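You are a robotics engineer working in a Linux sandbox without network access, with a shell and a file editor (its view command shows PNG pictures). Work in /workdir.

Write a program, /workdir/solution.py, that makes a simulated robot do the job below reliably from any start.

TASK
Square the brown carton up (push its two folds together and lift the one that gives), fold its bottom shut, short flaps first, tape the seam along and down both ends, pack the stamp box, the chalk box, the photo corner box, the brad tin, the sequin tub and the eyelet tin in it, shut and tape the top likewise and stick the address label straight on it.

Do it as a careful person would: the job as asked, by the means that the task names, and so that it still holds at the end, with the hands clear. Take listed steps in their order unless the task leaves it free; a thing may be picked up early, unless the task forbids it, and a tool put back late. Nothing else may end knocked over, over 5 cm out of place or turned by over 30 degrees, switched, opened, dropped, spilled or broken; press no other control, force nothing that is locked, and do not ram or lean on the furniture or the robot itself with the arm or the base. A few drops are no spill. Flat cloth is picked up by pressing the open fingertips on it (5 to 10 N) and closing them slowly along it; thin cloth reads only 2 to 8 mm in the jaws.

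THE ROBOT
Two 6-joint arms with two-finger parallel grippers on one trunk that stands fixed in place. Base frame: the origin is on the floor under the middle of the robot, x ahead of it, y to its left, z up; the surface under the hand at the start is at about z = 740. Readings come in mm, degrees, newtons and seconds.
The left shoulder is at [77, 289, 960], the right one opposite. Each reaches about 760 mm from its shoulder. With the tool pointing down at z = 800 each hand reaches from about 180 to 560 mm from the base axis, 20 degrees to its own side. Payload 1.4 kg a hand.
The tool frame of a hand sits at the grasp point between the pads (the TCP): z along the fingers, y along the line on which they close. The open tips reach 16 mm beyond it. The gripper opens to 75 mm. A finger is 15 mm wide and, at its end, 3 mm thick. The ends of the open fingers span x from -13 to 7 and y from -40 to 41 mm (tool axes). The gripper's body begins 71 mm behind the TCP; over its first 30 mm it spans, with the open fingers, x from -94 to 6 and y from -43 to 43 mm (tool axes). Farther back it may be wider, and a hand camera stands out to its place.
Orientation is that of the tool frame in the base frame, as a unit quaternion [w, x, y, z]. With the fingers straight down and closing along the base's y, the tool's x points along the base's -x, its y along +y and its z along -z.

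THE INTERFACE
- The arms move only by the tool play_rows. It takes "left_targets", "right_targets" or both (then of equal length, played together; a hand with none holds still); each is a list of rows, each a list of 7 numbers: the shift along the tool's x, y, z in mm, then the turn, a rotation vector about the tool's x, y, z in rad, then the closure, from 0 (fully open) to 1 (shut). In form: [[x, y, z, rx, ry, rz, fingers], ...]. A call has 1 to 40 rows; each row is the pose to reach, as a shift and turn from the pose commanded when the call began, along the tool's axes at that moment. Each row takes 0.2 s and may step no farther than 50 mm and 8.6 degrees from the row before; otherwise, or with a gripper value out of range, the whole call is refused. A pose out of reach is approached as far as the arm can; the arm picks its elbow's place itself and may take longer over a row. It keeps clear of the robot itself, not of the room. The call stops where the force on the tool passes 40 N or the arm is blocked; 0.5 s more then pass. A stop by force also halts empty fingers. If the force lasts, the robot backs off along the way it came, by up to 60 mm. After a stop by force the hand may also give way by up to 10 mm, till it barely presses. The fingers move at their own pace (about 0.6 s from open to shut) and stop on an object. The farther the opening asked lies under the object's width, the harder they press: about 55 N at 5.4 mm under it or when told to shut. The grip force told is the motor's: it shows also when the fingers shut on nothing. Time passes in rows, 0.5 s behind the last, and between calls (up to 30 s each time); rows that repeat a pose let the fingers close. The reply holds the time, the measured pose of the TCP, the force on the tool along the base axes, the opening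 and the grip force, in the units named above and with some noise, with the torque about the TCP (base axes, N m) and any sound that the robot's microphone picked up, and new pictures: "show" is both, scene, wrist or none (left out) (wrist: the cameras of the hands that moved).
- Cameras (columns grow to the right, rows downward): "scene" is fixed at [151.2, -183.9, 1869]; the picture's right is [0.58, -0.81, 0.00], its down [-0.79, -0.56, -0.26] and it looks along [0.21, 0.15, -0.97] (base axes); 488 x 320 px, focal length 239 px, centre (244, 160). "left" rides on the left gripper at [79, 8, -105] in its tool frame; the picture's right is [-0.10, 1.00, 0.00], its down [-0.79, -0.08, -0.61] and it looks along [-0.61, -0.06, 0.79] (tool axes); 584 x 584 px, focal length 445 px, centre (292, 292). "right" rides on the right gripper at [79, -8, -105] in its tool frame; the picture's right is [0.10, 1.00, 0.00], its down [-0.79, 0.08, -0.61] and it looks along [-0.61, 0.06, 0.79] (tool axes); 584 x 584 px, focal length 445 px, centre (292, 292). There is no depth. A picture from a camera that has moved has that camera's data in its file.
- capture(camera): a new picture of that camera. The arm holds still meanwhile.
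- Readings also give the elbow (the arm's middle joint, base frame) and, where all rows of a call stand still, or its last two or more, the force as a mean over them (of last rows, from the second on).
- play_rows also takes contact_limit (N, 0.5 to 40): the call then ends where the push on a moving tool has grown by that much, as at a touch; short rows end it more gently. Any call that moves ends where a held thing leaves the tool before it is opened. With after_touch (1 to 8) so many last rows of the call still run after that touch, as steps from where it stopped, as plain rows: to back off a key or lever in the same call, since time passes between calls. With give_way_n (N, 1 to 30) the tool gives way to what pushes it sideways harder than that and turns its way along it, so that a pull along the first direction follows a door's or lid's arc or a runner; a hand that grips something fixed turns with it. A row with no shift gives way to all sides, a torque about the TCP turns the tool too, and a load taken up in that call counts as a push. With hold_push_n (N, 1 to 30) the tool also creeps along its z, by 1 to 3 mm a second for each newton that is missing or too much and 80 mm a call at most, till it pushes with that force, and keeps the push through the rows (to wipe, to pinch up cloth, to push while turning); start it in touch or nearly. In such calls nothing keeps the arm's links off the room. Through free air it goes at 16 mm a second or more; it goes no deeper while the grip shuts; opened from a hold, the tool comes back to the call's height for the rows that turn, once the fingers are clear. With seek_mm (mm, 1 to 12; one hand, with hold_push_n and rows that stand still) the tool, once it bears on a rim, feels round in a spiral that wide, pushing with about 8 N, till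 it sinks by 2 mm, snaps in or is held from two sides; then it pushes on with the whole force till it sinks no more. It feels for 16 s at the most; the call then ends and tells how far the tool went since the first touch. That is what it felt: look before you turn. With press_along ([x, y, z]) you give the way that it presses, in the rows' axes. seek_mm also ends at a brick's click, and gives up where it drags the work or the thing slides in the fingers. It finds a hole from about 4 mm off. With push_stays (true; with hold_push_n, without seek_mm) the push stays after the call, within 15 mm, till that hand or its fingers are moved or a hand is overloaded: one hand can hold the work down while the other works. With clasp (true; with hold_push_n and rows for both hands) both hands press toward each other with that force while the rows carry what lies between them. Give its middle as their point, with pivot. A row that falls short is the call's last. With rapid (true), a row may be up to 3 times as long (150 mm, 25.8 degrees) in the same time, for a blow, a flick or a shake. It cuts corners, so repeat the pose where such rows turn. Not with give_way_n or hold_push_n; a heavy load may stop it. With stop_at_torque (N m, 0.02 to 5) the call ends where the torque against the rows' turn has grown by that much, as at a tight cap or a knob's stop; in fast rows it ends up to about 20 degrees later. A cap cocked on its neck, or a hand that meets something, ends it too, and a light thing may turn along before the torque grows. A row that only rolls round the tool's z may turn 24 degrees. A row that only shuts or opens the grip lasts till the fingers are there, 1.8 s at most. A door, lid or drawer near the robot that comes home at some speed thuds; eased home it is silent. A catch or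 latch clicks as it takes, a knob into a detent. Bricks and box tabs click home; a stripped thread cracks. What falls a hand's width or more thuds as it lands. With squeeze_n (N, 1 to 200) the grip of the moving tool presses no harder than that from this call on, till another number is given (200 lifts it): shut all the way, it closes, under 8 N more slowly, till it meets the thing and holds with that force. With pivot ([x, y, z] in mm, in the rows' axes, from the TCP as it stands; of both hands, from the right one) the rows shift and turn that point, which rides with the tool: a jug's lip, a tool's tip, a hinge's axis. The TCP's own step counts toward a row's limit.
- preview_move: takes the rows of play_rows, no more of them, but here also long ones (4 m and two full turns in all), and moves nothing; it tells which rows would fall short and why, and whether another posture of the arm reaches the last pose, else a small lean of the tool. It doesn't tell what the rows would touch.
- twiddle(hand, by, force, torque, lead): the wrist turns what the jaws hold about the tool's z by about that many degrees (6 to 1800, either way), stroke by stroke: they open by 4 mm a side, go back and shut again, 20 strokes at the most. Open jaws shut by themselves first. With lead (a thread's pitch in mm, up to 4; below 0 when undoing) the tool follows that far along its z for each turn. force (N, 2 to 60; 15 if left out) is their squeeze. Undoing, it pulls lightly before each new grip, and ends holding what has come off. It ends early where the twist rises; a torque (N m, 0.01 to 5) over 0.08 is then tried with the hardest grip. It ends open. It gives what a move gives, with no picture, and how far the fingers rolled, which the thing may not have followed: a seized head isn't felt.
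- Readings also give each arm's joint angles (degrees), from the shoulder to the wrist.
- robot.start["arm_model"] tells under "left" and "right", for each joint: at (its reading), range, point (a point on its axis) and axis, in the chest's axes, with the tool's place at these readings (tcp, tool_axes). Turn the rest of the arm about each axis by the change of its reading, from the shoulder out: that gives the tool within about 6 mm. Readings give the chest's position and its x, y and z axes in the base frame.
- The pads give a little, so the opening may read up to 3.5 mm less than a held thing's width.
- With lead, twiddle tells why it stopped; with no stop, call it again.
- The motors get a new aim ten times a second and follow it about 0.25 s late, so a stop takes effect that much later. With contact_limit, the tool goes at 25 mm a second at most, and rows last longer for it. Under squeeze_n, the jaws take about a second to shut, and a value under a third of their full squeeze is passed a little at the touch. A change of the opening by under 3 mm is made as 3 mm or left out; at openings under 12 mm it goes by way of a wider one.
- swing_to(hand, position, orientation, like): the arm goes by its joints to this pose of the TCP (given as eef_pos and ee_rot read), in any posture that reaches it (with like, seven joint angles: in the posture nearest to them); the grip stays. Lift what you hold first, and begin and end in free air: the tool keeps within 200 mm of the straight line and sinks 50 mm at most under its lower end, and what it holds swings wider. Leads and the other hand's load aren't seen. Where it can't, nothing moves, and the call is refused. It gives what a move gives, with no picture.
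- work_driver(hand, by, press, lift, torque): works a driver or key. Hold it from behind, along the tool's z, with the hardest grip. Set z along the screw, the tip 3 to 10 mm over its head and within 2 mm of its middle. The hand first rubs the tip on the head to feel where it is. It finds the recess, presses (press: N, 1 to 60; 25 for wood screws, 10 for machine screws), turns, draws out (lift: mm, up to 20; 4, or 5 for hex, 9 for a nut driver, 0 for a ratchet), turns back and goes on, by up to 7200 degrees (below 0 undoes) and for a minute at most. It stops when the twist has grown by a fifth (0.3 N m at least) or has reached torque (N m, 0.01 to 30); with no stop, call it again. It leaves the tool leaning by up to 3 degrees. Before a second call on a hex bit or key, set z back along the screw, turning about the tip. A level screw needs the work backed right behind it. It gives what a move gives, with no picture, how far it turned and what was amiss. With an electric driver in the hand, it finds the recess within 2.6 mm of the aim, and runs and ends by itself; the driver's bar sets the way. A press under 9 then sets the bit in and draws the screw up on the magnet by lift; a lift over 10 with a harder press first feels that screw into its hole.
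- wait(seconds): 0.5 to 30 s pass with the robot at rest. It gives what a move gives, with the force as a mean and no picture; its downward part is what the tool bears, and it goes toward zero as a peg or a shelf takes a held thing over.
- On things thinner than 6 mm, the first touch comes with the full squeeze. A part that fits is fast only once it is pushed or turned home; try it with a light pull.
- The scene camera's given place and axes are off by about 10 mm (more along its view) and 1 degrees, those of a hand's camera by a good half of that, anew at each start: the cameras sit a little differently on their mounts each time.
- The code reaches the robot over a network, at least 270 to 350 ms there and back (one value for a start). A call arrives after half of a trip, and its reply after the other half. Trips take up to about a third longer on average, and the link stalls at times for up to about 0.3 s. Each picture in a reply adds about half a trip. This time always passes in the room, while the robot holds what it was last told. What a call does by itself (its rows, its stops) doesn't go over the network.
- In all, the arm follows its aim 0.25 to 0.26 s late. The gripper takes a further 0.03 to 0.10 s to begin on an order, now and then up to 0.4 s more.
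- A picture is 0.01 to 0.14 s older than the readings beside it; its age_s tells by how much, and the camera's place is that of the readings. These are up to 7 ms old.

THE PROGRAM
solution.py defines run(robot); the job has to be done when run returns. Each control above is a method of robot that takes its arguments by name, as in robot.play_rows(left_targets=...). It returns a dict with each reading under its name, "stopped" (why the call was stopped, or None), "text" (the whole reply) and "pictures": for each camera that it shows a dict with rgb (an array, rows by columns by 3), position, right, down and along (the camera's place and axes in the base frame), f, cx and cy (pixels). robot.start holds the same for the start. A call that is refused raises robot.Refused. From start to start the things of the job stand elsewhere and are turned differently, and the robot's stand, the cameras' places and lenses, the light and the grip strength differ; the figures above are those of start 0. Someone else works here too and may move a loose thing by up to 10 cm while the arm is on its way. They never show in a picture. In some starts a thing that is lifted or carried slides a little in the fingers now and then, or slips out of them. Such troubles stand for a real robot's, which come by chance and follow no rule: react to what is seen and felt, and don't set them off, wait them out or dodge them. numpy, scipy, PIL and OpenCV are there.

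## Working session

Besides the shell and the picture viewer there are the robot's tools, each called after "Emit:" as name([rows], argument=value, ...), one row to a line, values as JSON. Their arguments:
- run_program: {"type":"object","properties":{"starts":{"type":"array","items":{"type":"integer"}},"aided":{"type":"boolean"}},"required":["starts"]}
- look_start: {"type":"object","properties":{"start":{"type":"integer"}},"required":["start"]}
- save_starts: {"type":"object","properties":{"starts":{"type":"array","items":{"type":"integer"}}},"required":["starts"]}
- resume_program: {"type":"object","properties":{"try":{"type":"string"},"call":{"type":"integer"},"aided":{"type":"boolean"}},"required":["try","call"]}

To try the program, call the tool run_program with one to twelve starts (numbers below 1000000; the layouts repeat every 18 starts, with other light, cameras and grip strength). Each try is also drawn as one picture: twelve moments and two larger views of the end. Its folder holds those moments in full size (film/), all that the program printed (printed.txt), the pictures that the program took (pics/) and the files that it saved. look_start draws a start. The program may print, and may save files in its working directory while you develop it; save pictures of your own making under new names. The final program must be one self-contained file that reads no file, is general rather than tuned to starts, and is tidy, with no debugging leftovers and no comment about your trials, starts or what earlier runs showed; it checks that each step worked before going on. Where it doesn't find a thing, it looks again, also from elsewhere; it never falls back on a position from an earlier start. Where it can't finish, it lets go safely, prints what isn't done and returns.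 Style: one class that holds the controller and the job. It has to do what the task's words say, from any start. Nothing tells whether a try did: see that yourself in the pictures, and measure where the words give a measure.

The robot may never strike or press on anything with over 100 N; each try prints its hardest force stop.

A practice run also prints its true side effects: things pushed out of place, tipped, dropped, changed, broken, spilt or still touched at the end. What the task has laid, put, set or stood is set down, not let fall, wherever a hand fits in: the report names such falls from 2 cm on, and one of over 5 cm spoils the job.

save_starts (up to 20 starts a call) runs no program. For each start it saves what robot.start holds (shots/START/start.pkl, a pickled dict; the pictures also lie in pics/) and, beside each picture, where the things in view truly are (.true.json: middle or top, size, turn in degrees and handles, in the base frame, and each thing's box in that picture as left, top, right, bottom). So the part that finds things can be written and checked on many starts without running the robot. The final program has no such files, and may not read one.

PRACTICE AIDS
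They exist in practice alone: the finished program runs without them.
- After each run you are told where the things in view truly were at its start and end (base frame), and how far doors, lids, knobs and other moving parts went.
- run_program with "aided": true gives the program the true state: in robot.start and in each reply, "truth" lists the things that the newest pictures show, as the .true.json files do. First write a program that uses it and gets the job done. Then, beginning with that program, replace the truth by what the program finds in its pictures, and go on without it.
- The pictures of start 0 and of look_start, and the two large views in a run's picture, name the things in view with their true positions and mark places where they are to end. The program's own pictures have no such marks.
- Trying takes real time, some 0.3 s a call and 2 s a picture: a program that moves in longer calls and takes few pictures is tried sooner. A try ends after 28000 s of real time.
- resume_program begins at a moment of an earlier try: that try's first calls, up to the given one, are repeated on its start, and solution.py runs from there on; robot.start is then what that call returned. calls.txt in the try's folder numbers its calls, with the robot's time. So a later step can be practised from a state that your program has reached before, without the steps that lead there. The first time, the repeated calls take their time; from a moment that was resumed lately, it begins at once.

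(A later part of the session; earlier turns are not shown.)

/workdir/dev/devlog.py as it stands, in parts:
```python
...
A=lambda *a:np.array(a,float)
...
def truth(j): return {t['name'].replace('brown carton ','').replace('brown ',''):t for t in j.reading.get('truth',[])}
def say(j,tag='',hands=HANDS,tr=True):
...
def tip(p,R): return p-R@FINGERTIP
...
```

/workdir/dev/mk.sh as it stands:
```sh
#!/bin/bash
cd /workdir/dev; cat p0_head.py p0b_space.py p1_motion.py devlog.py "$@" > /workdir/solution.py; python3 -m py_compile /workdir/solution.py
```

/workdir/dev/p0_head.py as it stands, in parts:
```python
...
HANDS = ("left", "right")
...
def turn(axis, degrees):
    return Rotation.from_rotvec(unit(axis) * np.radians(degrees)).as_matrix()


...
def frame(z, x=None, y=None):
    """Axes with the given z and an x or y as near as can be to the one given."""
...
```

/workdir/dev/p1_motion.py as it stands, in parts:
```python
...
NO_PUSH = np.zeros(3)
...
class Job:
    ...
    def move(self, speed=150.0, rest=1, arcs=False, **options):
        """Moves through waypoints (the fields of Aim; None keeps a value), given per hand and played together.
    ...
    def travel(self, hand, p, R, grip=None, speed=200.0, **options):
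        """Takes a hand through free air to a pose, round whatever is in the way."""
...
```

```bash
cd /workdir/dev; cat >> x0.py <<'E'
def short_aims(c,yaw,al,rho=58,off=0,lam=None):
    "c: centre of the rim at the short flaps' hinges"
    Rz=turn(Z,yaw);o={};a=np.radians(al)
    for h,s in(('left',1),('right',-1)):
        l=np.radians(np.interp(al,[0,90,150],[50,35,22]) if lam is None else lam)
        R=Rz@frame(A(0.1,-s*np.sin(l),-np.cos(l)),x=s*Y)
        p=c+Rz@(A(0,s*110,0)+rho*A(0,-s*np.sin(a),np.cos(a))+(7+off)*A(0,s*np.cos(a),np.sin(a)))
        o[h]=(tip(p,R),R,1,NO_PUSH)
    return o
def way(j,*L,**k):return j.move(**{h:[a[h] for a in L] for h in HANDS},**k)
def flaps(j,end='bottom'):
    T=truth(j);return {n[0]:T[f'{n} {end} flap']['now'] for n in('left','right','front','back') if f'{n} {end} flap' in T}
E
cat > e14.py <<'E'
def experiment(j):
    c=A(392,8,920)
    for h,a in short_aims(c,0,0,off=18).items():j.travel(h,*a[:3])
    S=lambda a,**k:short_aims(c,0,a,**k)
    last=0
    for al,hold in((95,1),(120,1),(140,1),(140,50),(152,1)):
        way(j,*[S(a) for a in np.linspace(last,al,7)],speed=80,rest=hold,show='scene');f=flaps(j);say(j,str(al))
        last=al-75
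        way(j,*[S(a) for a in np.linspace(al,last,5)],speed=80,show='scene');print('   rest',flaps(j))
E
./mk.sh x0.py e14.py; tail -1 ../runs/040_start10/calls.txt
```

```text
34 93.2 s play_rows
```

Emit:
resume_program(try="040_start10", call=34, aided=true)

```text
start 10: the program ran to its end; ended at 146 s after 13 calls; force stops 0; side effects: none; picture: runs/041_start10/film.png
truly, at the start (base frame, mm): brown carton middle [425.0, 120.0, 743.0], turned -90.0 degrees; stamp box middle [292.0, -210.0, 756.0], turned -115.0 degrees; brown carton inside top [380.0, 120.0, 825.0], turned -90.0 degrees; chalk box middle [455.0, -221.0, 752.0], turned 52.0 degrees; photo corner box middle [447.0, -447.0, 757.0], turned -46.0 degrees; brad tin middle [598.0, -246.0, 752.0], turned -57.0 degrees; sequin tub middle [318.0, -399.0, 759.0], turned -71.0 degrees; eyelet tin middle [584.0, 459.0, 755.0], turned -74.0 degrees; address label middle [545.0, -358.0, 815.0], turned -90.0 degrees; brown carton left bottom flap middle [338.0, 150.0, 750.0], turned to 0.0 degrees (shut 90.0, open 0.0); brown carton front bottom flap middle [334.0, 120.0, 743.0], turned to 0.0 degrees (shut 90.0, open 0.0); brown carton left wall middle [425.0, 150.0, 750.0], turned to 2.0 degrees (shut 90.0, open 0.0); brown carton back bottom flap middle [334.0, -40.0, 753.0], turned to 0.0 degrees (shut 90.0, open 0.0); brown carton back wall middle [425.0, -40.0, 753.0], turned to 178.0 degrees (shut 90.0, open 0.0); brown carton left top flap middle [512.0, 150.0, 750.0], turned to 0.0 degrees (shut 90.0, open 0.0); brown carton front top flap middle [516.0, 120.0, 743.0], turned to 0.0 degrees (shut 90.0, open 0.0)
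truly, at the end (base frame, mm): brown carton middle [312.0, 10.0, 873.0], turned -88.0 degrees; stamp box middle [292.0, -210.0, 756.0], turned -115.0 degrees; photo corner box middle [447.0, -447.0, 757.0], turned -46.0 degrees; sequin tub middle [318.0, -399.0, 759.0], turned -71.0 degrees; eyelet tin middle [592.0, 478.0, 755.0], turned -83.0 degrees; brown carton left bottom flap middle [391.0, 81.0, 926.0], turned to 81.3 degrees (shut 90.0, open 0.0); brown carton right bottom flap middle [398.0, -62.0, 926.0], turned to 80.4 degrees (shut 90.0, open 0.0); brown carton left wall middle [391.0, 121.0, 873.0], turned to 87.7 degrees (shut 90.0, open 0.0); brown carton right wall middle [398.0, -102.0, 873.0], turned to 87.7 degrees (shut 90.0, open 0.0); brown carton front bottom flap middle [312.0, 10.0, 964.0], turned to -0.2 degrees (shut 90.0, open 0.0); brown carton back bottom flap middle [476.0, 9.0, 964.0], turned to 0.0 degrees (shut 90.0, open 0.0); brown carton back wall middle [476.0, 9.0, 873.0], turned to 92.3 degrees (shut 90.0, open 0.0); brown carton left top flap middle [391.0, 121.0, 786.0], turned to 1.2 degrees (shut 90.0, open 0.0); brown carton front top flap middle [312.0, 10.0, 782.0], turned to -0.3 degrees (shut 90.0, open 0.0); brown carton back top flap middle [475.0, 9.0, 782.0], turned to 1.1 degrees (shut 90.0, open 0.0); carton leaflet middle [744.0, 40.0, 873.0], turned -90.0 degrees
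truly, parts that move: brown carton left bottom flap turns from 90 (shut) to 0 (open) degrees: 0 at the start, 0 to 139.1 on the way, 81.3 at the end; brown carton front bottom flap turns from 90 (shut) to 0 (open) degrees: 0 at the start, -0.2 to 0.1 on the way, -0.2 at the end; brown carton left wall turns from 90 (shut) to 0 (open) degrees: 2 at the start, 2 to 88.5 on the way, 87.7 at the end; brown carton back bottom flap turns from 90 (shut) to 0 (open) degrees: 0 at the start, 0 to 0 on the way, 0 at the end; brown carton back wall turns from 90 (shut) to 0 (open) degrees: 178 at the start, 91.5 to 178 on the way, 92.3 at the end; brown carton left top flap turns from 90 (shut) to 0 (open) degrees: 0 at the start, 0 to 1.2 on the way, 1.2 at the end; brown carton front top flap turns from 90 (shut) to 0 (open) degrees: 0 at the start, -0.9 to 0.2 on the way, -0.3 at the end; brown carton right wall turns from 90 (shut) to 0 (open) degrees: 88.1 at the start, 87.6 to 88.5 on the way, 87.7 at the end
state 0.0 /workdir/runs/040_start10/states.pkl
[3 95] t=107 | l p[393.  81. 939.] e[ 2.4 12.1  4.1] er2.6 F[-5.  6.  4.] w0 | r p[393. -63. 942.] e[  2.2 -10.4   6.5] er1.8 F[-6. -8.  3.] w0
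      bB:0 bT:1 bW:92 fB:0 fT:-0 lB:90 lT:1 lW:88 rB:84 rT:0 rW:88 carton[310.0, 9.0, 873.0] y-89.0 t90
   rest {'l': 47.0, 'r': 43.2, 'f': 0.1, 'b': 0.0}
[5 120] t=114 | l p[395.  62. 920.] e[  4.8 -10.    8.5] er3.0 F[-1.  1.  5.] w0 | r p[394. -47. 920.] e[3.5 8.9 9.2] er2.7 F[-5. -4.  2.] w0
      bB:0 bW:92 fB:0 fT:-1 lB:108 lT:1 lW:88 rB:106 rT:0 rW:88 carton[313.0, 10.0, 873.0] y-89.0 t90
   rest {'l': 57.6, 'r': 56.4, 'f': 0.1, 'b': 0.0}
[7 140] t=120 | l p[394.  70. 902.] e[  3.5 -11.9   7.6] er3.3 F[ 0. -1.  5.] w0 | r p[393. -54. 905.] e[ 2.4 11.5 10.9] er3.2 F[1. 1. 5.] w0
      bB:0 bW:92 fB:0 fT:-1 lB:126 lT:1 lW:88 rB:123 rT:0 rW:88 carton[313.0, 10.0, 873.0] y-89.0 t90
   rest {'l': 67.4, 'r': 65.4, 'f': 0.0, 'b': 0.0}
[10 140] t=137 | l p[393.  72. 899.] e[ 2.4 -9.9  4.2] er2.5 F[-1. -0.  4.] w0 | r p[392. -55. 901.] e[ 1.5 11.1  6.3] er2.5 F[0. 1. 5.] w0
      bB:0 bW:92 fB:-0 fT:-0 lB:130 lT:1 lW:88 rB:127 rT:0 rW:88 carton[313.0, 10.0, 873.0] y-88.0 t90
   rest {'l': 78.1, 'r': 76.3, 'f': -0.0, 'b': 0.0}
[12 152] t=142 | l p[392.  80. 893.] e[  1.2 -10.7   5.9] er3.2 F[ 1. -3.  5.] w0 | r p[392. -62. 891.] e[ 1.5 12.1  3.7] er3.1 F[-1.  2.  4.] w0
      bB:0 bW:92 fB:-0 fT:-0 lB:139 lT:1 lW:88 rB:139 rT:0 rW:88 carton[312.0, 10.0, 873.0] y-88.0 t90
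   rest {'l': 81.3, 'r': 80.4, 'f': -0.2, 'b': 0.0}
```

```bash
cd /workdir; ls; ls dev; cat dev/mk.sh; cat dev/p0_head.py; cat dev/p0b_space.py
```

```text
__pycache__
dev
pics
runs
shots
solution.py
start0
truth_tab.py
v
an1.py
an2.py
an3.py
an4.py
an5.py
an6.py
an7.py
ba1.py
ba10.pkl
ba2.py
ba28.pkl
ba3.py
ba46.pkl
bot0.py
devlog.py
e1.py
e10.py
e11.py
e12.py
e13.py
e14.py
e2.py
e3.py
e4.py
e5.py
e6.py
e7.py
e8.py
e9.py
k1.py
k2.py
kin.py
lib0.py
mk.sh
p0_head.py
p0b_space.py
p1_motion.py
tile.py
true10.pkl
true28.pkl
true46.pkl
x0.py
#!/bin/bash
cd /workdir/dev; cat p0_head.py p0b_space.py p1_motion.py devlog.py "$@" > /workdir/solution.py; python3 -m py_compile /workdir/solution.py
"""Erects, packs, tapes and labels a carton with two soft arms."""
from collections import namedtuple

import cv2
import numpy as np
from scipy import ndimage
from scipy.optimize import least_squares
from scipy.spatial.distance import cdist
from scipy.spatial.transform import Rotation

HANDS = ("left", "right")
X, Y, Z = np.eye(3)
TABLE = 740.0


def unit(v):
    v = np.asarray(v, float)
    return v / np.linalg.norm(v)


def turn(axis, degrees):
    return Rotation.from_rotvec(unit(axis) * np.radians(degrees)).as_matrix()


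def rotvec(R):
    return Rotation.from_matrix(R).as_rotvec()


def angle_between(Ra, Rb):
    return np.degrees(np.linalg.norm(rotvec(Ra @ Rb.T)))


def frame(z, x=None, y=None):
    """Axes with the given z and an x or y as near as can be to the one given."""
    z = unit(z)
    if x is not None:
        x = unit(np.asarray(x, float) - z * np.dot(x, z))
        return np.column_stack([x, np.cross(z, x), z])
    y = unit(np.asarray(y, float) - z * np.dot(y, z))
    return np.column_stack([np.cross(y, z), y, z])


def down(yaw=0.0, tilt=0.0, side=0.0):
    """Fingers down, then swung left by side, forward by tilt and turned by yaw."""
    return turn(Z, yaw) @ turn(-Y, tilt) @ turn(X, side) @ np.diag([-1.0, 1.0, -1.0])


def wrap(degrees, period=360.0):
    return (degrees + period / 2) % period - period / 2


# The arm: base yaw, three pitch joints, wrist yaw and roll (mm, rad).
BASE = {"left": np.array([60.0, 300.0, 960.0]), "right": np.array([60.0, -300.0, 960.0])}
SHOULDER_OUT, UPPER_ARM, FOREARM, WRIST_LINK = 20.0, 264.0, np.array([245.0, 60.0]), 74.0
TCP_FROM_WRIST = np.array([44.0, 0.0, 166.3])
JOINT_RANGE = np.radians([[-148, 148], [-88, 118], [-88, 85], [-88, 88], [-88, 88], [-118, 118]])
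TOOL_AT_ZERO = np.array([[0.0, 0.0, 1.0], [0.0, 1.0, 0.0], [-1.0, 0.0, 0.0]])


def spin(axis, rad):
    c, s = np.cos(rad), np.sin(rad)
    i, j = (axis + 1) % 3, (axis + 2) % 3
    R = np.eye(3)
    R[i, i] = R[j, j] = c
    R[j, i], R[i, j] = s, -s
    return R


def forward(hand, q):
    """TCP position, tool axes, and each joint's point and axis."""
    R1 = spin(2, q[0])
    R2 = R1 @ spin(1, q[1])
    R3 = R2 @ spin(1, q[2])
    R4 = R3 @ spin(1, q[3])
    R5 = R4 @ spin(2, q[4])
    R = R5 @ spin(0, q[5]) @ TOOL_AT_ZERO
    shoulder = BASE[hand] + R1[:, 0] * SHOULDER_OUT
    elbow = shoulder + R2[:, 2] * UPPER_ARM
    bend = elbow + R3[:, 0] * FOREARM[0] + R3[:, 2] * FOREARM[1]
    wrist = bend + R4[:, 0] * WRIST_LINK
    points = np.array([BASE[hand], shoulder, elbow, bend, wrist, wrist])
    axes = np.array([Z, R1[:, 1], R1[:, 1], R1[:, 1], R4[:, 2], R5[:, 0]])
    return wrist + R @ TCP_FROM_WRIST, R, points, axes


def jacobian(hand, q):
    p, _, points, axes = forward(hand, q)
    return np.vstack([np.cross(axes, p - points).T, axes.T])


def inverse(hand, p, R):
    """Joint angles for a pose, and the room to the nearest limit in degrees (below 0: out of reach)."""
    w = np.asarray(p, float) - R @ TCP_FROM_WRIST - BASE[hand]
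    heading = np.arctan2(w[1], w[0])
    local = spin(2, -heading) @ R @ TOOL_AT_ZERO.T
    yaw = np.arcsin(np.clip(local[1, 0], -1, 1))
    pitch = np.arctan2(-local[2, 0], local[0, 0])
    if pitch < -np.pi / 2:
        pitch += 2 * np.pi
    roll = np.arctan2(-local[1, 2], local[1, 1])
    out = np.hypot(w[0], w[1]) - SHOULDER_OUT - WRIST_LINK * np.cos(pitch)
    up = w[2] + WRIST_LINK * np.sin(pitch)
    fore, span = np.linalg.norm(FOREARM), np.hypot(out, up)
    cosine = (span ** 2 - UPPER_ARM ** 2 - fore ** 2) / (2 * UPPER_ARM * fore)
    bend = np.arccos(np.clip(cosine, -1, 1))
    shoulder = np.arctan2(out, up) - np.arctan2(fore * np.sin(bend), UPPER_ARM + fore * np.cos(bend))
    elbow = bend - np.arctan2(*FOREARM)
    q = np.array([heading, shoulder, elbow, pitch - shoulder - elbow, yaw, roll])
    room = np.degrees(min((q - JOINT_RANGE[:, 0]).min(), (JOINT_RANGE[:, 1] - q).min()))
    return q, min(room, (UPPER_ARM + fore - 4 - span) / 2)



# A solid that the arms keep clear of: its middle, its axes and half of its size along them.
Block = namedtuple("Block", "centre axes half")
ROBOT_BLOCKS = [Block(np.array([0.0, 0, 860]), np.eye(3), np.array([155.0, 420, 32])),
                Block(np.array([0.0, 0, 1300]), np.eye(3), np.array([45.0, 45, 500]))]


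def hand_balls(grip):
    """The gripper as balls (x, y, z, radius) in the tool frame."""
    gap, body = 37.5 * (1 - grip), 27 + 22 * (1 - grip)
    balls = [(x, side * (gap + out), z, r) for side in (-1, 1) for x, out, z, r in
             [(-1, 1, 10, 6), (-6, 2, -3, 10), (-5, 4, -22, 10), (-27, 4, -24, 11),
              (-7, 8, -42, 13), (-32, 8, -42, 13), (-56, 9, -49, 13)]]
    balls += [(x, y, -72, 18) for x in (-10, -45, -80) for y in (-body, -body / 3, body / 3, body)]
    balls += [(-44, 0, z, 31) for z in (-105, -135, -166)] + [(x, 0, -121, 9) for x in (5, 25, 45, 65)]
    return np.array(balls + [(86, 8, -118, 15), (86, -8, -118, 15)], float)


def arm_balls(hand, q, tool_balls):
    """Balls in the base frame that stand for an arm and what its tool carries."""
    p, R, points, axes = forward(hand, q)
    _, shoulder, elbow, bend, wrist, _ = points
    knee = elbow + FOREARM[1] * spin(2, q[0]) @ spin(1, q[1] + q[2])[:, 2]
    centres = [wrist + 35 * axes[4], wrist + 70 * axes[4], (wrist + bend) / 2]
    centres += [knee + part * (bend - knee) for part in np.linspace(0, 1, 7)]
    centres += [shoulder + part * (elbow - shoulder) for part in (0.4, 0.6, 0.8, 1.0)]
    return np.vstack([np.c_[p + tool_balls[:, :3] @ R.T, tool_balls[:, 3]], np.c_[centres, np.full(14, 35.0)]])


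def gap_to_blocks(balls, blocks):
    """The least distance between the balls and the blocks; below 0 where they overlap."""
    least = np.inf
    for block in blocks:
        out = np.abs((balls[:, :3] - block.centre) @ block.axes) - block.half
        distance = np.linalg.norm(np.maximum(out, 0), axis=1) + np.minimum(out.max(axis=1), 0)
        least = min(least, (distance - balls[:, 3]).min())
    return least


def gap_between(a, b):
    return (cdist(a[:, :3], b[:, :3]) - a[:, 3:] - b[:, 3]).min()


def find_way(start, goal, gap, random, margin=22.0):
    """Joint angles that lead from start to goal with room to spare, by two trees that grow together."""
    reach = np.array([450.0, 450, 350, 250, 200, 110])
    ends = [(q, gap(q) - 2) for q in (start, goal)]

    def span(a, b):
        return np.linalg.norm((a - b) * reach, axis=-1)

    def advance(a, b):
        """The farthest free place on the straight way from a to b."""
        count = int(span(a, b) / 14) + 1
        for i in range(1, count + 1):
            q = a + (b - a) * i / count
            if gap(q) < min([margin] + [room + 0.2 * span(q, end) for end, room in ends]):
                return a + (b - a) * (i - 1) / count
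        return b

    if advance(start, goal) is goal:
        return [start, goal]
    trees = [[[start]], [[goal]]]
    for attempt in range(1500):
        spread = random.uniform(0.05, 0.7)
        target = start + (goal - start) * random.choice([0, random.random(), 1]) + random.normal(0, spread, 6)
        target = np.clip(target, JOINT_RANGE[:, 0] + 0.08, JOINT_RANGE[:, 1] - 0.08)
        target[2] = max(target[2], -1.0)
        branches = []
        for tree in trees[::1 if attempt % 2 else -1]:
            branch = tree[np.argmin(span(np.array([b[-1] for b in tree]), target))]
            wanted, target = target, advance(branch[-1], target)
            branches.append(branch + [target])
            if span(branch[-1], target) > 1:
                tree.append(branches[-1])
        if target is wanted:
            first, second = branches[::1 if attempt % 2 else -1]
            way = first + second[-2::-1]
            for _ in range(60):
                i = random.integers(len(way) - 2)
                k = random.integers(i + 1, len(way) - 1)
                a, b = (way[n] + random.random() * (way[n + 1] - way[n]) for n in (i, k))
                if advance(a, b) is b:
                    way = way[:i + 1] + [a, b] + way[k + 1:]
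            short = [start]
            while len(way) > 1:
                way = way[next((k for k in range(len(way) - 1, 1, -1) if advance(way[0], way[k]) is way[k]), 1):]
                short.append(way[0])
            return short
    return None
```

```bash
cd /workdir; cat dev/p1_motion.py; cat dev/devlog.py; cat dev/x0.py
```

```text
# A joint comes to rest this far behind its command, and yields to a load like a spring (N mm per rad).
FRICTION_LAG = np.radians([0.35, 1.35, 1.1, 1.05, 1.0, 0.9])
BACKLASH = np.radians([0.15, 0.08, 0.03, 0.1, 0.15, 0.1])
STIFFNESS = np.array([80.0, 80.0, 80.0, 10.0, 10.0, 10.0]) * 1000
FINGERTIP = np.array([0.0, 0.0, 16.0])
NO_PUSH = np.zeros(3)

# What a hand is told: the TCP's place and axes, the closure, and the force that it is to exert.
Aim = namedtuple("Aim", "p R grip push", defaults=(None,) * 4)


class Trouble(Exception):
    """A step of the job has failed."""


class Job:
    """The controller of both arms and the steps of the job."""

    def __init__(self, robot):
        self.robot = robot
        self.reading = dict(robot.start)
        self.offset = {h: np.zeros(6) for h in HANDS}
        self.lag = {h: np.zeros(6) for h in HANDS}
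        self.load = {h: (0.0, np.zeros(3)) for h in HANDS}
        self.contact = {h: FINGERTIP for h in HANDS}
        self.aim = {h: Aim(grip=0.0, push=NO_PUSH) for h in HANDS}
        self.carried = {h: np.zeros((0, 4)) for h in HANDS}
        self.blocks = {"table": Block(np.array([500.0, 0, TABLE - 100]), np.eye(3), np.array([900.0, 1500, 100]))}
        self.random = np.random.default_rng(0)
        self.command = {}
        for hand in HANDS:
            self.resync(hand)

    # ---------------------------------------------------------------- readings

    def joints(self, hand):
        w, x, y, z = self.reading[hand + "_ee_rot"]
        q = inverse(hand, self.reading[hand + "_eef_pos"], Rotation.from_quat([x, y, z, w]).as_matrix())[0]
        told = np.array(self.reading[hand + "_joint angles"])[[0, 1, 3, 4, 5, 6]] - [0, 0, 90, 0, 90, 0]
        told = np.radians(told * ([-1, 1, 1, 1, 1, -1] if hand == "left" else [1, 1, 1, 1, -1, 1]))
        return q if np.abs(q - told).max() < 0.004 else told

    def slack(self, hand):
        return -BACKLASH * self.lag[hand] / (FRICTION_LAG + BACKLASH)

    def pose(self, hand):
        """Where the tool truly is, as far as the calibration tells."""
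        return forward(hand, self.joints(hand) + self.offset[hand] + self.slack(hand))[:2]

    def force(self, hand):
        return np.array(self.reading.get(hand + "_mean force", self.reading[hand + "_wrist_force"]))

    def width(self, hand):
        return self.reading[hand + "_width"]

    def note(self, reply):
        self.reading = {k: v for k, v in self.reading.items() if "mean force" not in k}
        self.reading.update(reply)
        return reply

    # ------------------------------------------------------------------ motion

    def deflection(self, hand, q, push):
        """How far the joints yield to the held load and to a push at the contact point."""
        p, R, points, axes = forward(hand, q)
        weight, centre = self.load[hand]
        moment = np.cross(p + R @ centre - points, weight * Z) + np.cross(p + R @ self.contact[hand] - points, push)
        return np.sum(moment * axes, axis=1) / STIFFNESS

    def resync(self, hand):
        """Takes the place where the hand has come to rest as its aim, so that the next move starts from there."""
        p, R = self.pose(hand)
        q = inverse(hand, p, R)[0]
        self.aim[hand] = self.aim[hand]._replace(p=p, R=R)
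        self.command[hand] = q - self.offset[hand] + self.lag[hand] + self.deflection(hand, q, self.aim[hand].push)

    def play(self, paths, **options):
        """Plays aims, one a row, leading each joint by its friction and its load. True if it ran through."""
        limit = FRICTION_LAG + BACKLASH
        rows = {}
        for hand, path in paths.items():
            lag, before = self.lag[hand], inverse(hand, *self.aim[hand][:2])[0]
            rows[hand] = [(self.command[hand], lag, self.aim[hand])]
            for aim in path:
                q, room = inverse(hand, aim.p, aim.R)
                if room < -1:
                    raise Trouble(f"the {hand} hand cannot reach {np.round(aim.p)}")
                lag = np.clip(lag + 3 * (q - before), -limit, limit)
                command = q - self.offset[hand] + lag + self.deflection(hand, q, aim.push)
                rows[hand].append((np.clip(command, JOINT_RANGE[:, 0] + 0.01, JOINT_RANGE[:, 1] - 0.01), lag, aim))
                before = q
        rows = self.split_long_rows(rows)
        show = options.pop("show", None)
        count = len(next(iter(rows.values())))
        for first in range(1, count, 40):
            call = dict(options, show=show) if show and first + 40 >= count else dict(options)
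            for hand in rows:
                p0, R0 = forward(hand, self.command[hand])[:2]
                call[hand + "_targets"] = []
                for command, _, aim in rows[hand][first:first + 40]:
                    p, R = forward(hand, command)[:2]
                    call[hand + "_targets"].append(np.r_[R0.T @ (p - p0), rotvec(R0.T @ R), aim.grip].tolist())
            reply = self.note(self.robot.play_rows(**call))
            for hand in rows:
                played = rows[hand][first - 1:first + 40]
                self.command[hand], self.lag[hand], self.aim[hand] = played[-1]
                if reply["stopped"]:
                    self.recover_command(hand, played)
            if reply["stopped"]:
                return False
        return True

    def recover_command(self, hand, played):
        """After a stop the command lies on the rows' line, as far along as the tool got."""
        here = forward(hand, self.joints(hand))[:2]
        best = np.inf
        for a, b in zip(played, played[1:]):
            for part in np.linspace(0, 1, 25):
                command = a[0] + part * (b[0] - a[0])
                p, R = forward(hand, command)[:2]
                miss = np.hypot(np.linalg.norm(p - here[0]), angle_between(R, here[1]))
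                if miss < best:
                    best, self.command[hand], grip = miss, command, b[2].grip
        if "now the measured one" in self.reading["text"]:
            self.command[hand] = self.joints(hand)
        self.aim[hand] = Aim(*self.pose(hand), grip, NO_PUSH)
        lag = self.command[hand] - inverse(hand, *self.aim[hand][:2])[0] + self.offset[hand]
        self.lag[hand] = np.clip(lag, -FRICTION_LAG, FRICTION_LAG)

    @staticmethod
    def split_long_rows(rows):
        split = {hand: [own[0]] for hand, own in rows.items()}
        for i in range(1, len(next(iter(rows.values())))):
            parts = 1
            for hand, own in rows.items():
                (pa, Ra), (pb, Rb) = forward(hand, own[i - 1][0])[:2], forward(hand, own[i][0])[:2]
                parts = max(parts, int(max(np.linalg.norm(pb - pa) / 47, angle_between(Ra, Rb) / 8.1)) + 1)
            for hand, own in rows.items():
                for k in range(1, parts + 1):
                    split[hand].append((own[i - 1][0] + (own[i][0] - own[i - 1][0]) * k / parts, *own[i][1:]))
        return split

    def move(self, speed=150.0, rest=1, arcs=False, **options):
        """Moves through waypoints (the fields of Aim; None keeps a value), given per hand and played together.

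        The way between two waypoints is straight, or with arcs straight in the joints' angles.
        """
        ways = {hand: options.pop(hand) for hand in HANDS if hand in options}
        now = {hand: self.aim[hand] for hand in ways}
        paths = {hand: [] for hand in ways}
        for i in range(max(len(way) for way in ways.values())):
            goal, steps = {}, 1
            for hand, way in ways.items():
                point = Aim(*way[min(i, len(way) - 1)])
                a = now[hand]
                b = goal[hand] = Aim(*(old if new is None else new for old, new in zip(a, point)))
                length = max(np.linalg.norm(b.p - a.p), 5 * angle_between(b.R, a.R) * min(1.0, speed / 100))
                steps = max(steps, int(np.ceil(max(length / (0.2 * speed), np.linalg.norm(b.push - a.push) / 3))))
            for hand in ways:
                a, b = now[hand], goal[hand]
                qa, qb, twist = inverse(hand, a.p, a.R)[0], inverse(hand, b.p, b.R)[0], rotvec(b.R @ a.R.T)
                for part in np.arange(1, steps + 1) / steps:
                    if arcs and part < 1:
                        pose = forward(hand, qa + part * (qb - qa))[:2]
                    else:
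                        pose = a.p + part * (b.p - a.p), Rotation.from_rotvec(part * twist).as_matrix() @ a.R
                    paths[hand].append(Aim(*pose, b.grip, a.push + part * (b.push - a.push)))
            now = goal
        return self.play({hand: path + path[-1:] * rest for hand, path in paths.items()}, **options)

    def go(self, hand, p=None, R=None, grip=None, push=None, **options):
        return self.move(**{hand: [Aim(p, R, grip, push)]}, **options)

    # -------------------------------------------------------------- free space

    def gauge(self, hand, grip=None, ignore=()):
        """A function of a hand's joint angles that tells how clear it is of all things and of the other arm."""
        other = HANDS[hand == "left"]
        theirs = arm_balls(other, inverse(other, *self.aim[other][:2])[0],
                           np.vstack([hand_balls(self.aim[other].grip), self.carried[other]]))
        own = np.vstack([hand_balls(self.aim[hand].grip if grip is None else grip), self.carried[hand]])
        blocks = [block for name, block in self.blocks.items() if name not in ignore] + ROBOT_BLOCKS

        def gap(q):
            balls = arm_balls(hand, q, own)
            return min(gap_to_blocks(balls, blocks), gap_between(balls, theirs))
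        return gap

    def clearance(self, hand, p, R, grip=None, ignore=()):
        """The room around a pose in mm; below 0 where it touches something or is out of reach."""
        q, room = inverse(hand, p, R)
        return min(self.gauge(hand, grip, ignore)(q), 4 * room)

    def travel(self, hand, p, R, grip=None, speed=200.0, **options):
        """Takes a hand through free air to a pose, round whatever is in the way."""
        grip = self.aim[hand].grip if grip is None else grip
        start, (goal, room) = inverse(hand, *self.aim[hand][:2])[0], inverse(hand, p, R)
        if room < 0:
            raise Trouble(f"the {hand} hand cannot reach {np.round(p)}")
        way = find_way(start, goal, self.gauge(hand, min(grip, self.aim[hand].grip)), self.random)
        if way is None:
            raise Trouble(f"the {hand} hand finds no way to {np.round(p)}")
        aims = [Aim(*forward(hand, q)[:2], grip, NO_PUSH) for q in way[1:]]
        return self.move(**{hand: aims}, speed=speed, arcs=True, **options)

import pickle, time, traceback
np.set_printoptions(precision=1,suppress=True,linewidth=170)
A=lambda *a:np.array(a,float)
class Logged:
    "dev only: records calls"
    def __init__(s,robot):
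        s.r=robot;s.start=robot.start;s.Refused=robot.Refused;s.log=[('start',{},robot.start)];s.n=0;s.states={}
    def __getattr__(s,name):
        f=getattr(s.r,name)
        def call(**kw):
            s.snap()
            r=f(**kw);s.n+=1;s.log.append((name,kw,r))
            ex=[l for l in r['text'].split('\n') if not (l.startswith('stops so far') or l.startswith(('time','left_','right_','chest','left joints','right joints','pictures')))]
            if ex and name!='capture':print('  TEXT',s.n,' | '.join(ex)[:200])
            return r
        return call
    def snap(s):
        d={k:v for k,v in s.j.__dict__.items() if k not in('robot','reading','extra')}
        d['aim']={h:tuple(a) for h,a in d['aim'].items()};d['blocks']={h:tuple(a) for h,a in d['blocks'].items()}
        s.states[s.key()]=pickle.dumps(d)
    def key(s):
        r=s.j.reading;return (round(r['time'],1),)+tuple(np.round(r['left_eef_pos']))+tuple(np.round(r['right_eef_pos']))
    def save(s,extra=None):
        s.snap();pickle.dump(s.states,open('states.pkl','wb'))
        pickle.dump(dict(log=s.log,extra=extra),open('log.pkl','wb'))
def truth(j): return {t['name'].replace('brown carton ','').replace('brown ',''):t for t in j.reading.get('truth',[])}
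def say(j,tag='',hands=HANDS,tr=True):
    o=f"[{j.robot.n} {tag}] t={j.reading['time']:.0f}"
    for h in hands:
        p,R=j.pose(h);cp,cR=j.aim[h][:2]
        o+=f" | {h[0]} p{p.round()} e{p-cp} er{angle_between(R,cR):.1f} F{j.force(h).round()} w{j.width(h):.0f}"
    T=truth(j)
    if tr and T:
        ab=lambda n:''.join(w[0] for w in n.replace('bottom','B').replace('top','T').replace('wall','W').replace(' flap','').split())
        o+='\n      '+' '.join(f"{ab(n)}:{t['now']:.0f}" for n,t in sorted(T.items()) if 'now' in t)
        if 'carton' in T:t=T['carton'];o+=f" carton{t['centre']} y{t['yaw']} t{t['tilt']}"
    print(o)
def run(robot):
    robot=Logged(robot);j=Job(robot)
    robot.j=j;j.resumed=False
    if robot.start['time']>0:
        import glob
        k=np.array(robot.key());best=(9,None)
        for f in sorted(glob.glob('/workdir/runs/*/states.pkl'))[::-1]:
            for kk,v in pickle.load(open(f,'rb')).items():
                d=np.abs(np.array(kk)-k).max()
                if d<best[0]:best=(d,v,f)
            if best[0]<0.3:break
        if best[1] is None:print('NO STATE')
        else:
            j.__dict__.update(pickle.loads(best[1]));j.aim={h:Aim(*a) for h,a in j.aim.items()};j.blocks={h:Block(*a) for h,a in j.blocks.items()};print('state',best[0],best[2]);j.resumed=True
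    try: experiment(j)
    except Exception: print('\n'.join(l for l in traceback.format_exc().split('\n') if not l.startswith('    '))[-600:])
    robot.save(getattr(j,'extra',None))
def cal10(j):
    j.offset={'left':np.radians([0.4,0.66,-0.85,0.89,-0.43,-0.42]),'right':np.radians([0.47,-0.54,1.,-0.93,-1.44,1.53])}
    for h in HANDS:j.resync(h)
def walls(j):
    T=truth(j);o=[]
    for n in('left wall','right wall','back wall'):
        if n in T:o.append(f"{n[0]}{T[n]['now']} z{T[n]['centre'][2]}")
    return ' '.join(o)
def tip(p,R): return p-R@FINGERTIP
def TH(j):
    T=truth(j)
    return [T[n]['now'] for n in('left wall','right wall') if n in T][0] if 'back wall' not in T else 180-T['back wall']['now']
def boxpose(j):
    "centre and u axis from truth"
    T=truth(j);c=T['carton'];f=A(*c['centre'])
    if 'back wall' in T:
        b=A(*T['back wall']['centre']);ctr=(f+b)/2
    elif 'left wall' in T and 'right wall' in T:ctr=(A(*T['left wall']['centre'])+A(*T['right wall']['centre']))/2
    else:ctr=None
    return ctr,c['yaw'],c['tilt']
def clasp_axes(hand,phi,gam=25):
    s=1 if hand=='left' else -1
    z=A(np.sin(np.radians(gam)),-s*np.cos(np.radians(gam)),0)
    return turn(Y,phi)@frame(z,y=s*Z)
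def cone(s,gam,phi): return turn(Y,phi-90)@turn(X,-s*(90-gam))@down()
def flip(j,c0,yaw0,c1,yaw1,size0,size1,off,sense=1,F=7,half=116):
    "size = (half extent along x, half height) before; off = contact offset (x,z)"
    phi0=26 if sense>0 else 108
    def aims(a,c,yaw,out,F):
        Rz=turn(Z,yaw);o={}
        for h,s in(('left',1),('right',-1)):
            R=Rz@cone(s,54,phi0+sense*a*82/90)
            p=c+Rz@(turn(Y,sense*a)@A(off[0],0,off[1])+A(0,s*(half+out),0))
            o[h]=(tip(p,R),R,1,-s*F*Rz[:,1])
        return o
    def way(*L,**k):j.move(**{h:[a[h] for a in L] for h in HANDS},**k)
    for h in HANDS:j.contact[h]=FINGERTIP
    j.blocks['box']=Block(c0,turn(Z,yaw0),A(size1,114,size0))
    for h,a in aims(0,c0,yaw0,25,0).items():j.travel(h,*a[:3])
    way(aims(0,c0,yaw0,6,0),speed=100)
    way(aims(0,c0,yaw0,-1,F),speed=40,show='scene');say(j,'clasped')
    L=[]
    for a in(0,15,30,45,60,75,90):
        r=np.radians(a);c=c0+(c1-c0)*a/90;c[2]=741+size0*np.cos(r)+size1*np.sin(r)+(25 if a<80 else 12)
        L.append(aims(a,c,yaw0+(yaw1-yaw0)*a/90,-1,F))
    way(*L[:4],speed=100,show='scene');say(j,'half');way(*L[4:],speed=100,show='scene');say(j,'turned')
    way(aims(90,c1+6*Z,yaw1,-1,F),speed=40,show='scene');say(j,'down')
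    way(aims(90,c1+6*Z,yaw1,0,F/3),aims(90,c1+6*Z,yaw1,6,0),speed=20)
    way(aims(90,c1+5*Z,yaw1,20,0),speed=100,show='scene');say(j,'free')
    j.blocks['box']=Block(c1,turn(Z,yaw1),A(size0,114,size1))
def world10(j):
    j.blocks['feeder']=Block(A(571,-358,777),np.eye(3),A(85,62,40))
    j.blocks['items']=Block(A(450,-330,760),np.eye(3),A(200,150,20))
    j.blocks['gun']=Block(A(350,545,770),np.eye(3),A(65,155,30))
    j.blocks['tin']=Block(A(592,478,755),np.eye(3),A(25,25,15))
    j.blocks['leaflet']=Block(A(730,120,850),turn(Y,25),A(40,160,140))
def lean(side,tilt=0): return turn(X,side)@down(0,tilt)
def short_aims(c,yaw,al,rho=58,off=0,lam=None):
    "c: centre of the rim at the short flaps' hinges"
    Rz=turn(Z,yaw);o={};a=np.radians(al)
    for h,s in(('left',1),('right',-1)):
        l=np.radians(np.interp(al,[0,90,150],[50,35,22]) if lam is None else lam)
        R=Rz@frame(A(0.1,-s*np.sin(l),-np.cos(l)),x=s*Y)
        p=c+Rz@(A(0,s*110,0)+rho*A(0,-s*np.sin(a),np.cos(a))+(7+off)*A(0,s*np.cos(a),np.sin(a)))
        o[h]=(tip(p,R),R,1,NO_PUSH)
    return o
def way(j,*L,**k):return j.move(**{h:[a[h] for a in L] for h in HANDS},**k)
def flaps(j,end='bottom'):
    T=truth(j);return {n[0]:T[f'{n} {end} flap']['now'] for n in('left','right','front','back') if f'{n} {end} flap' in T}
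```

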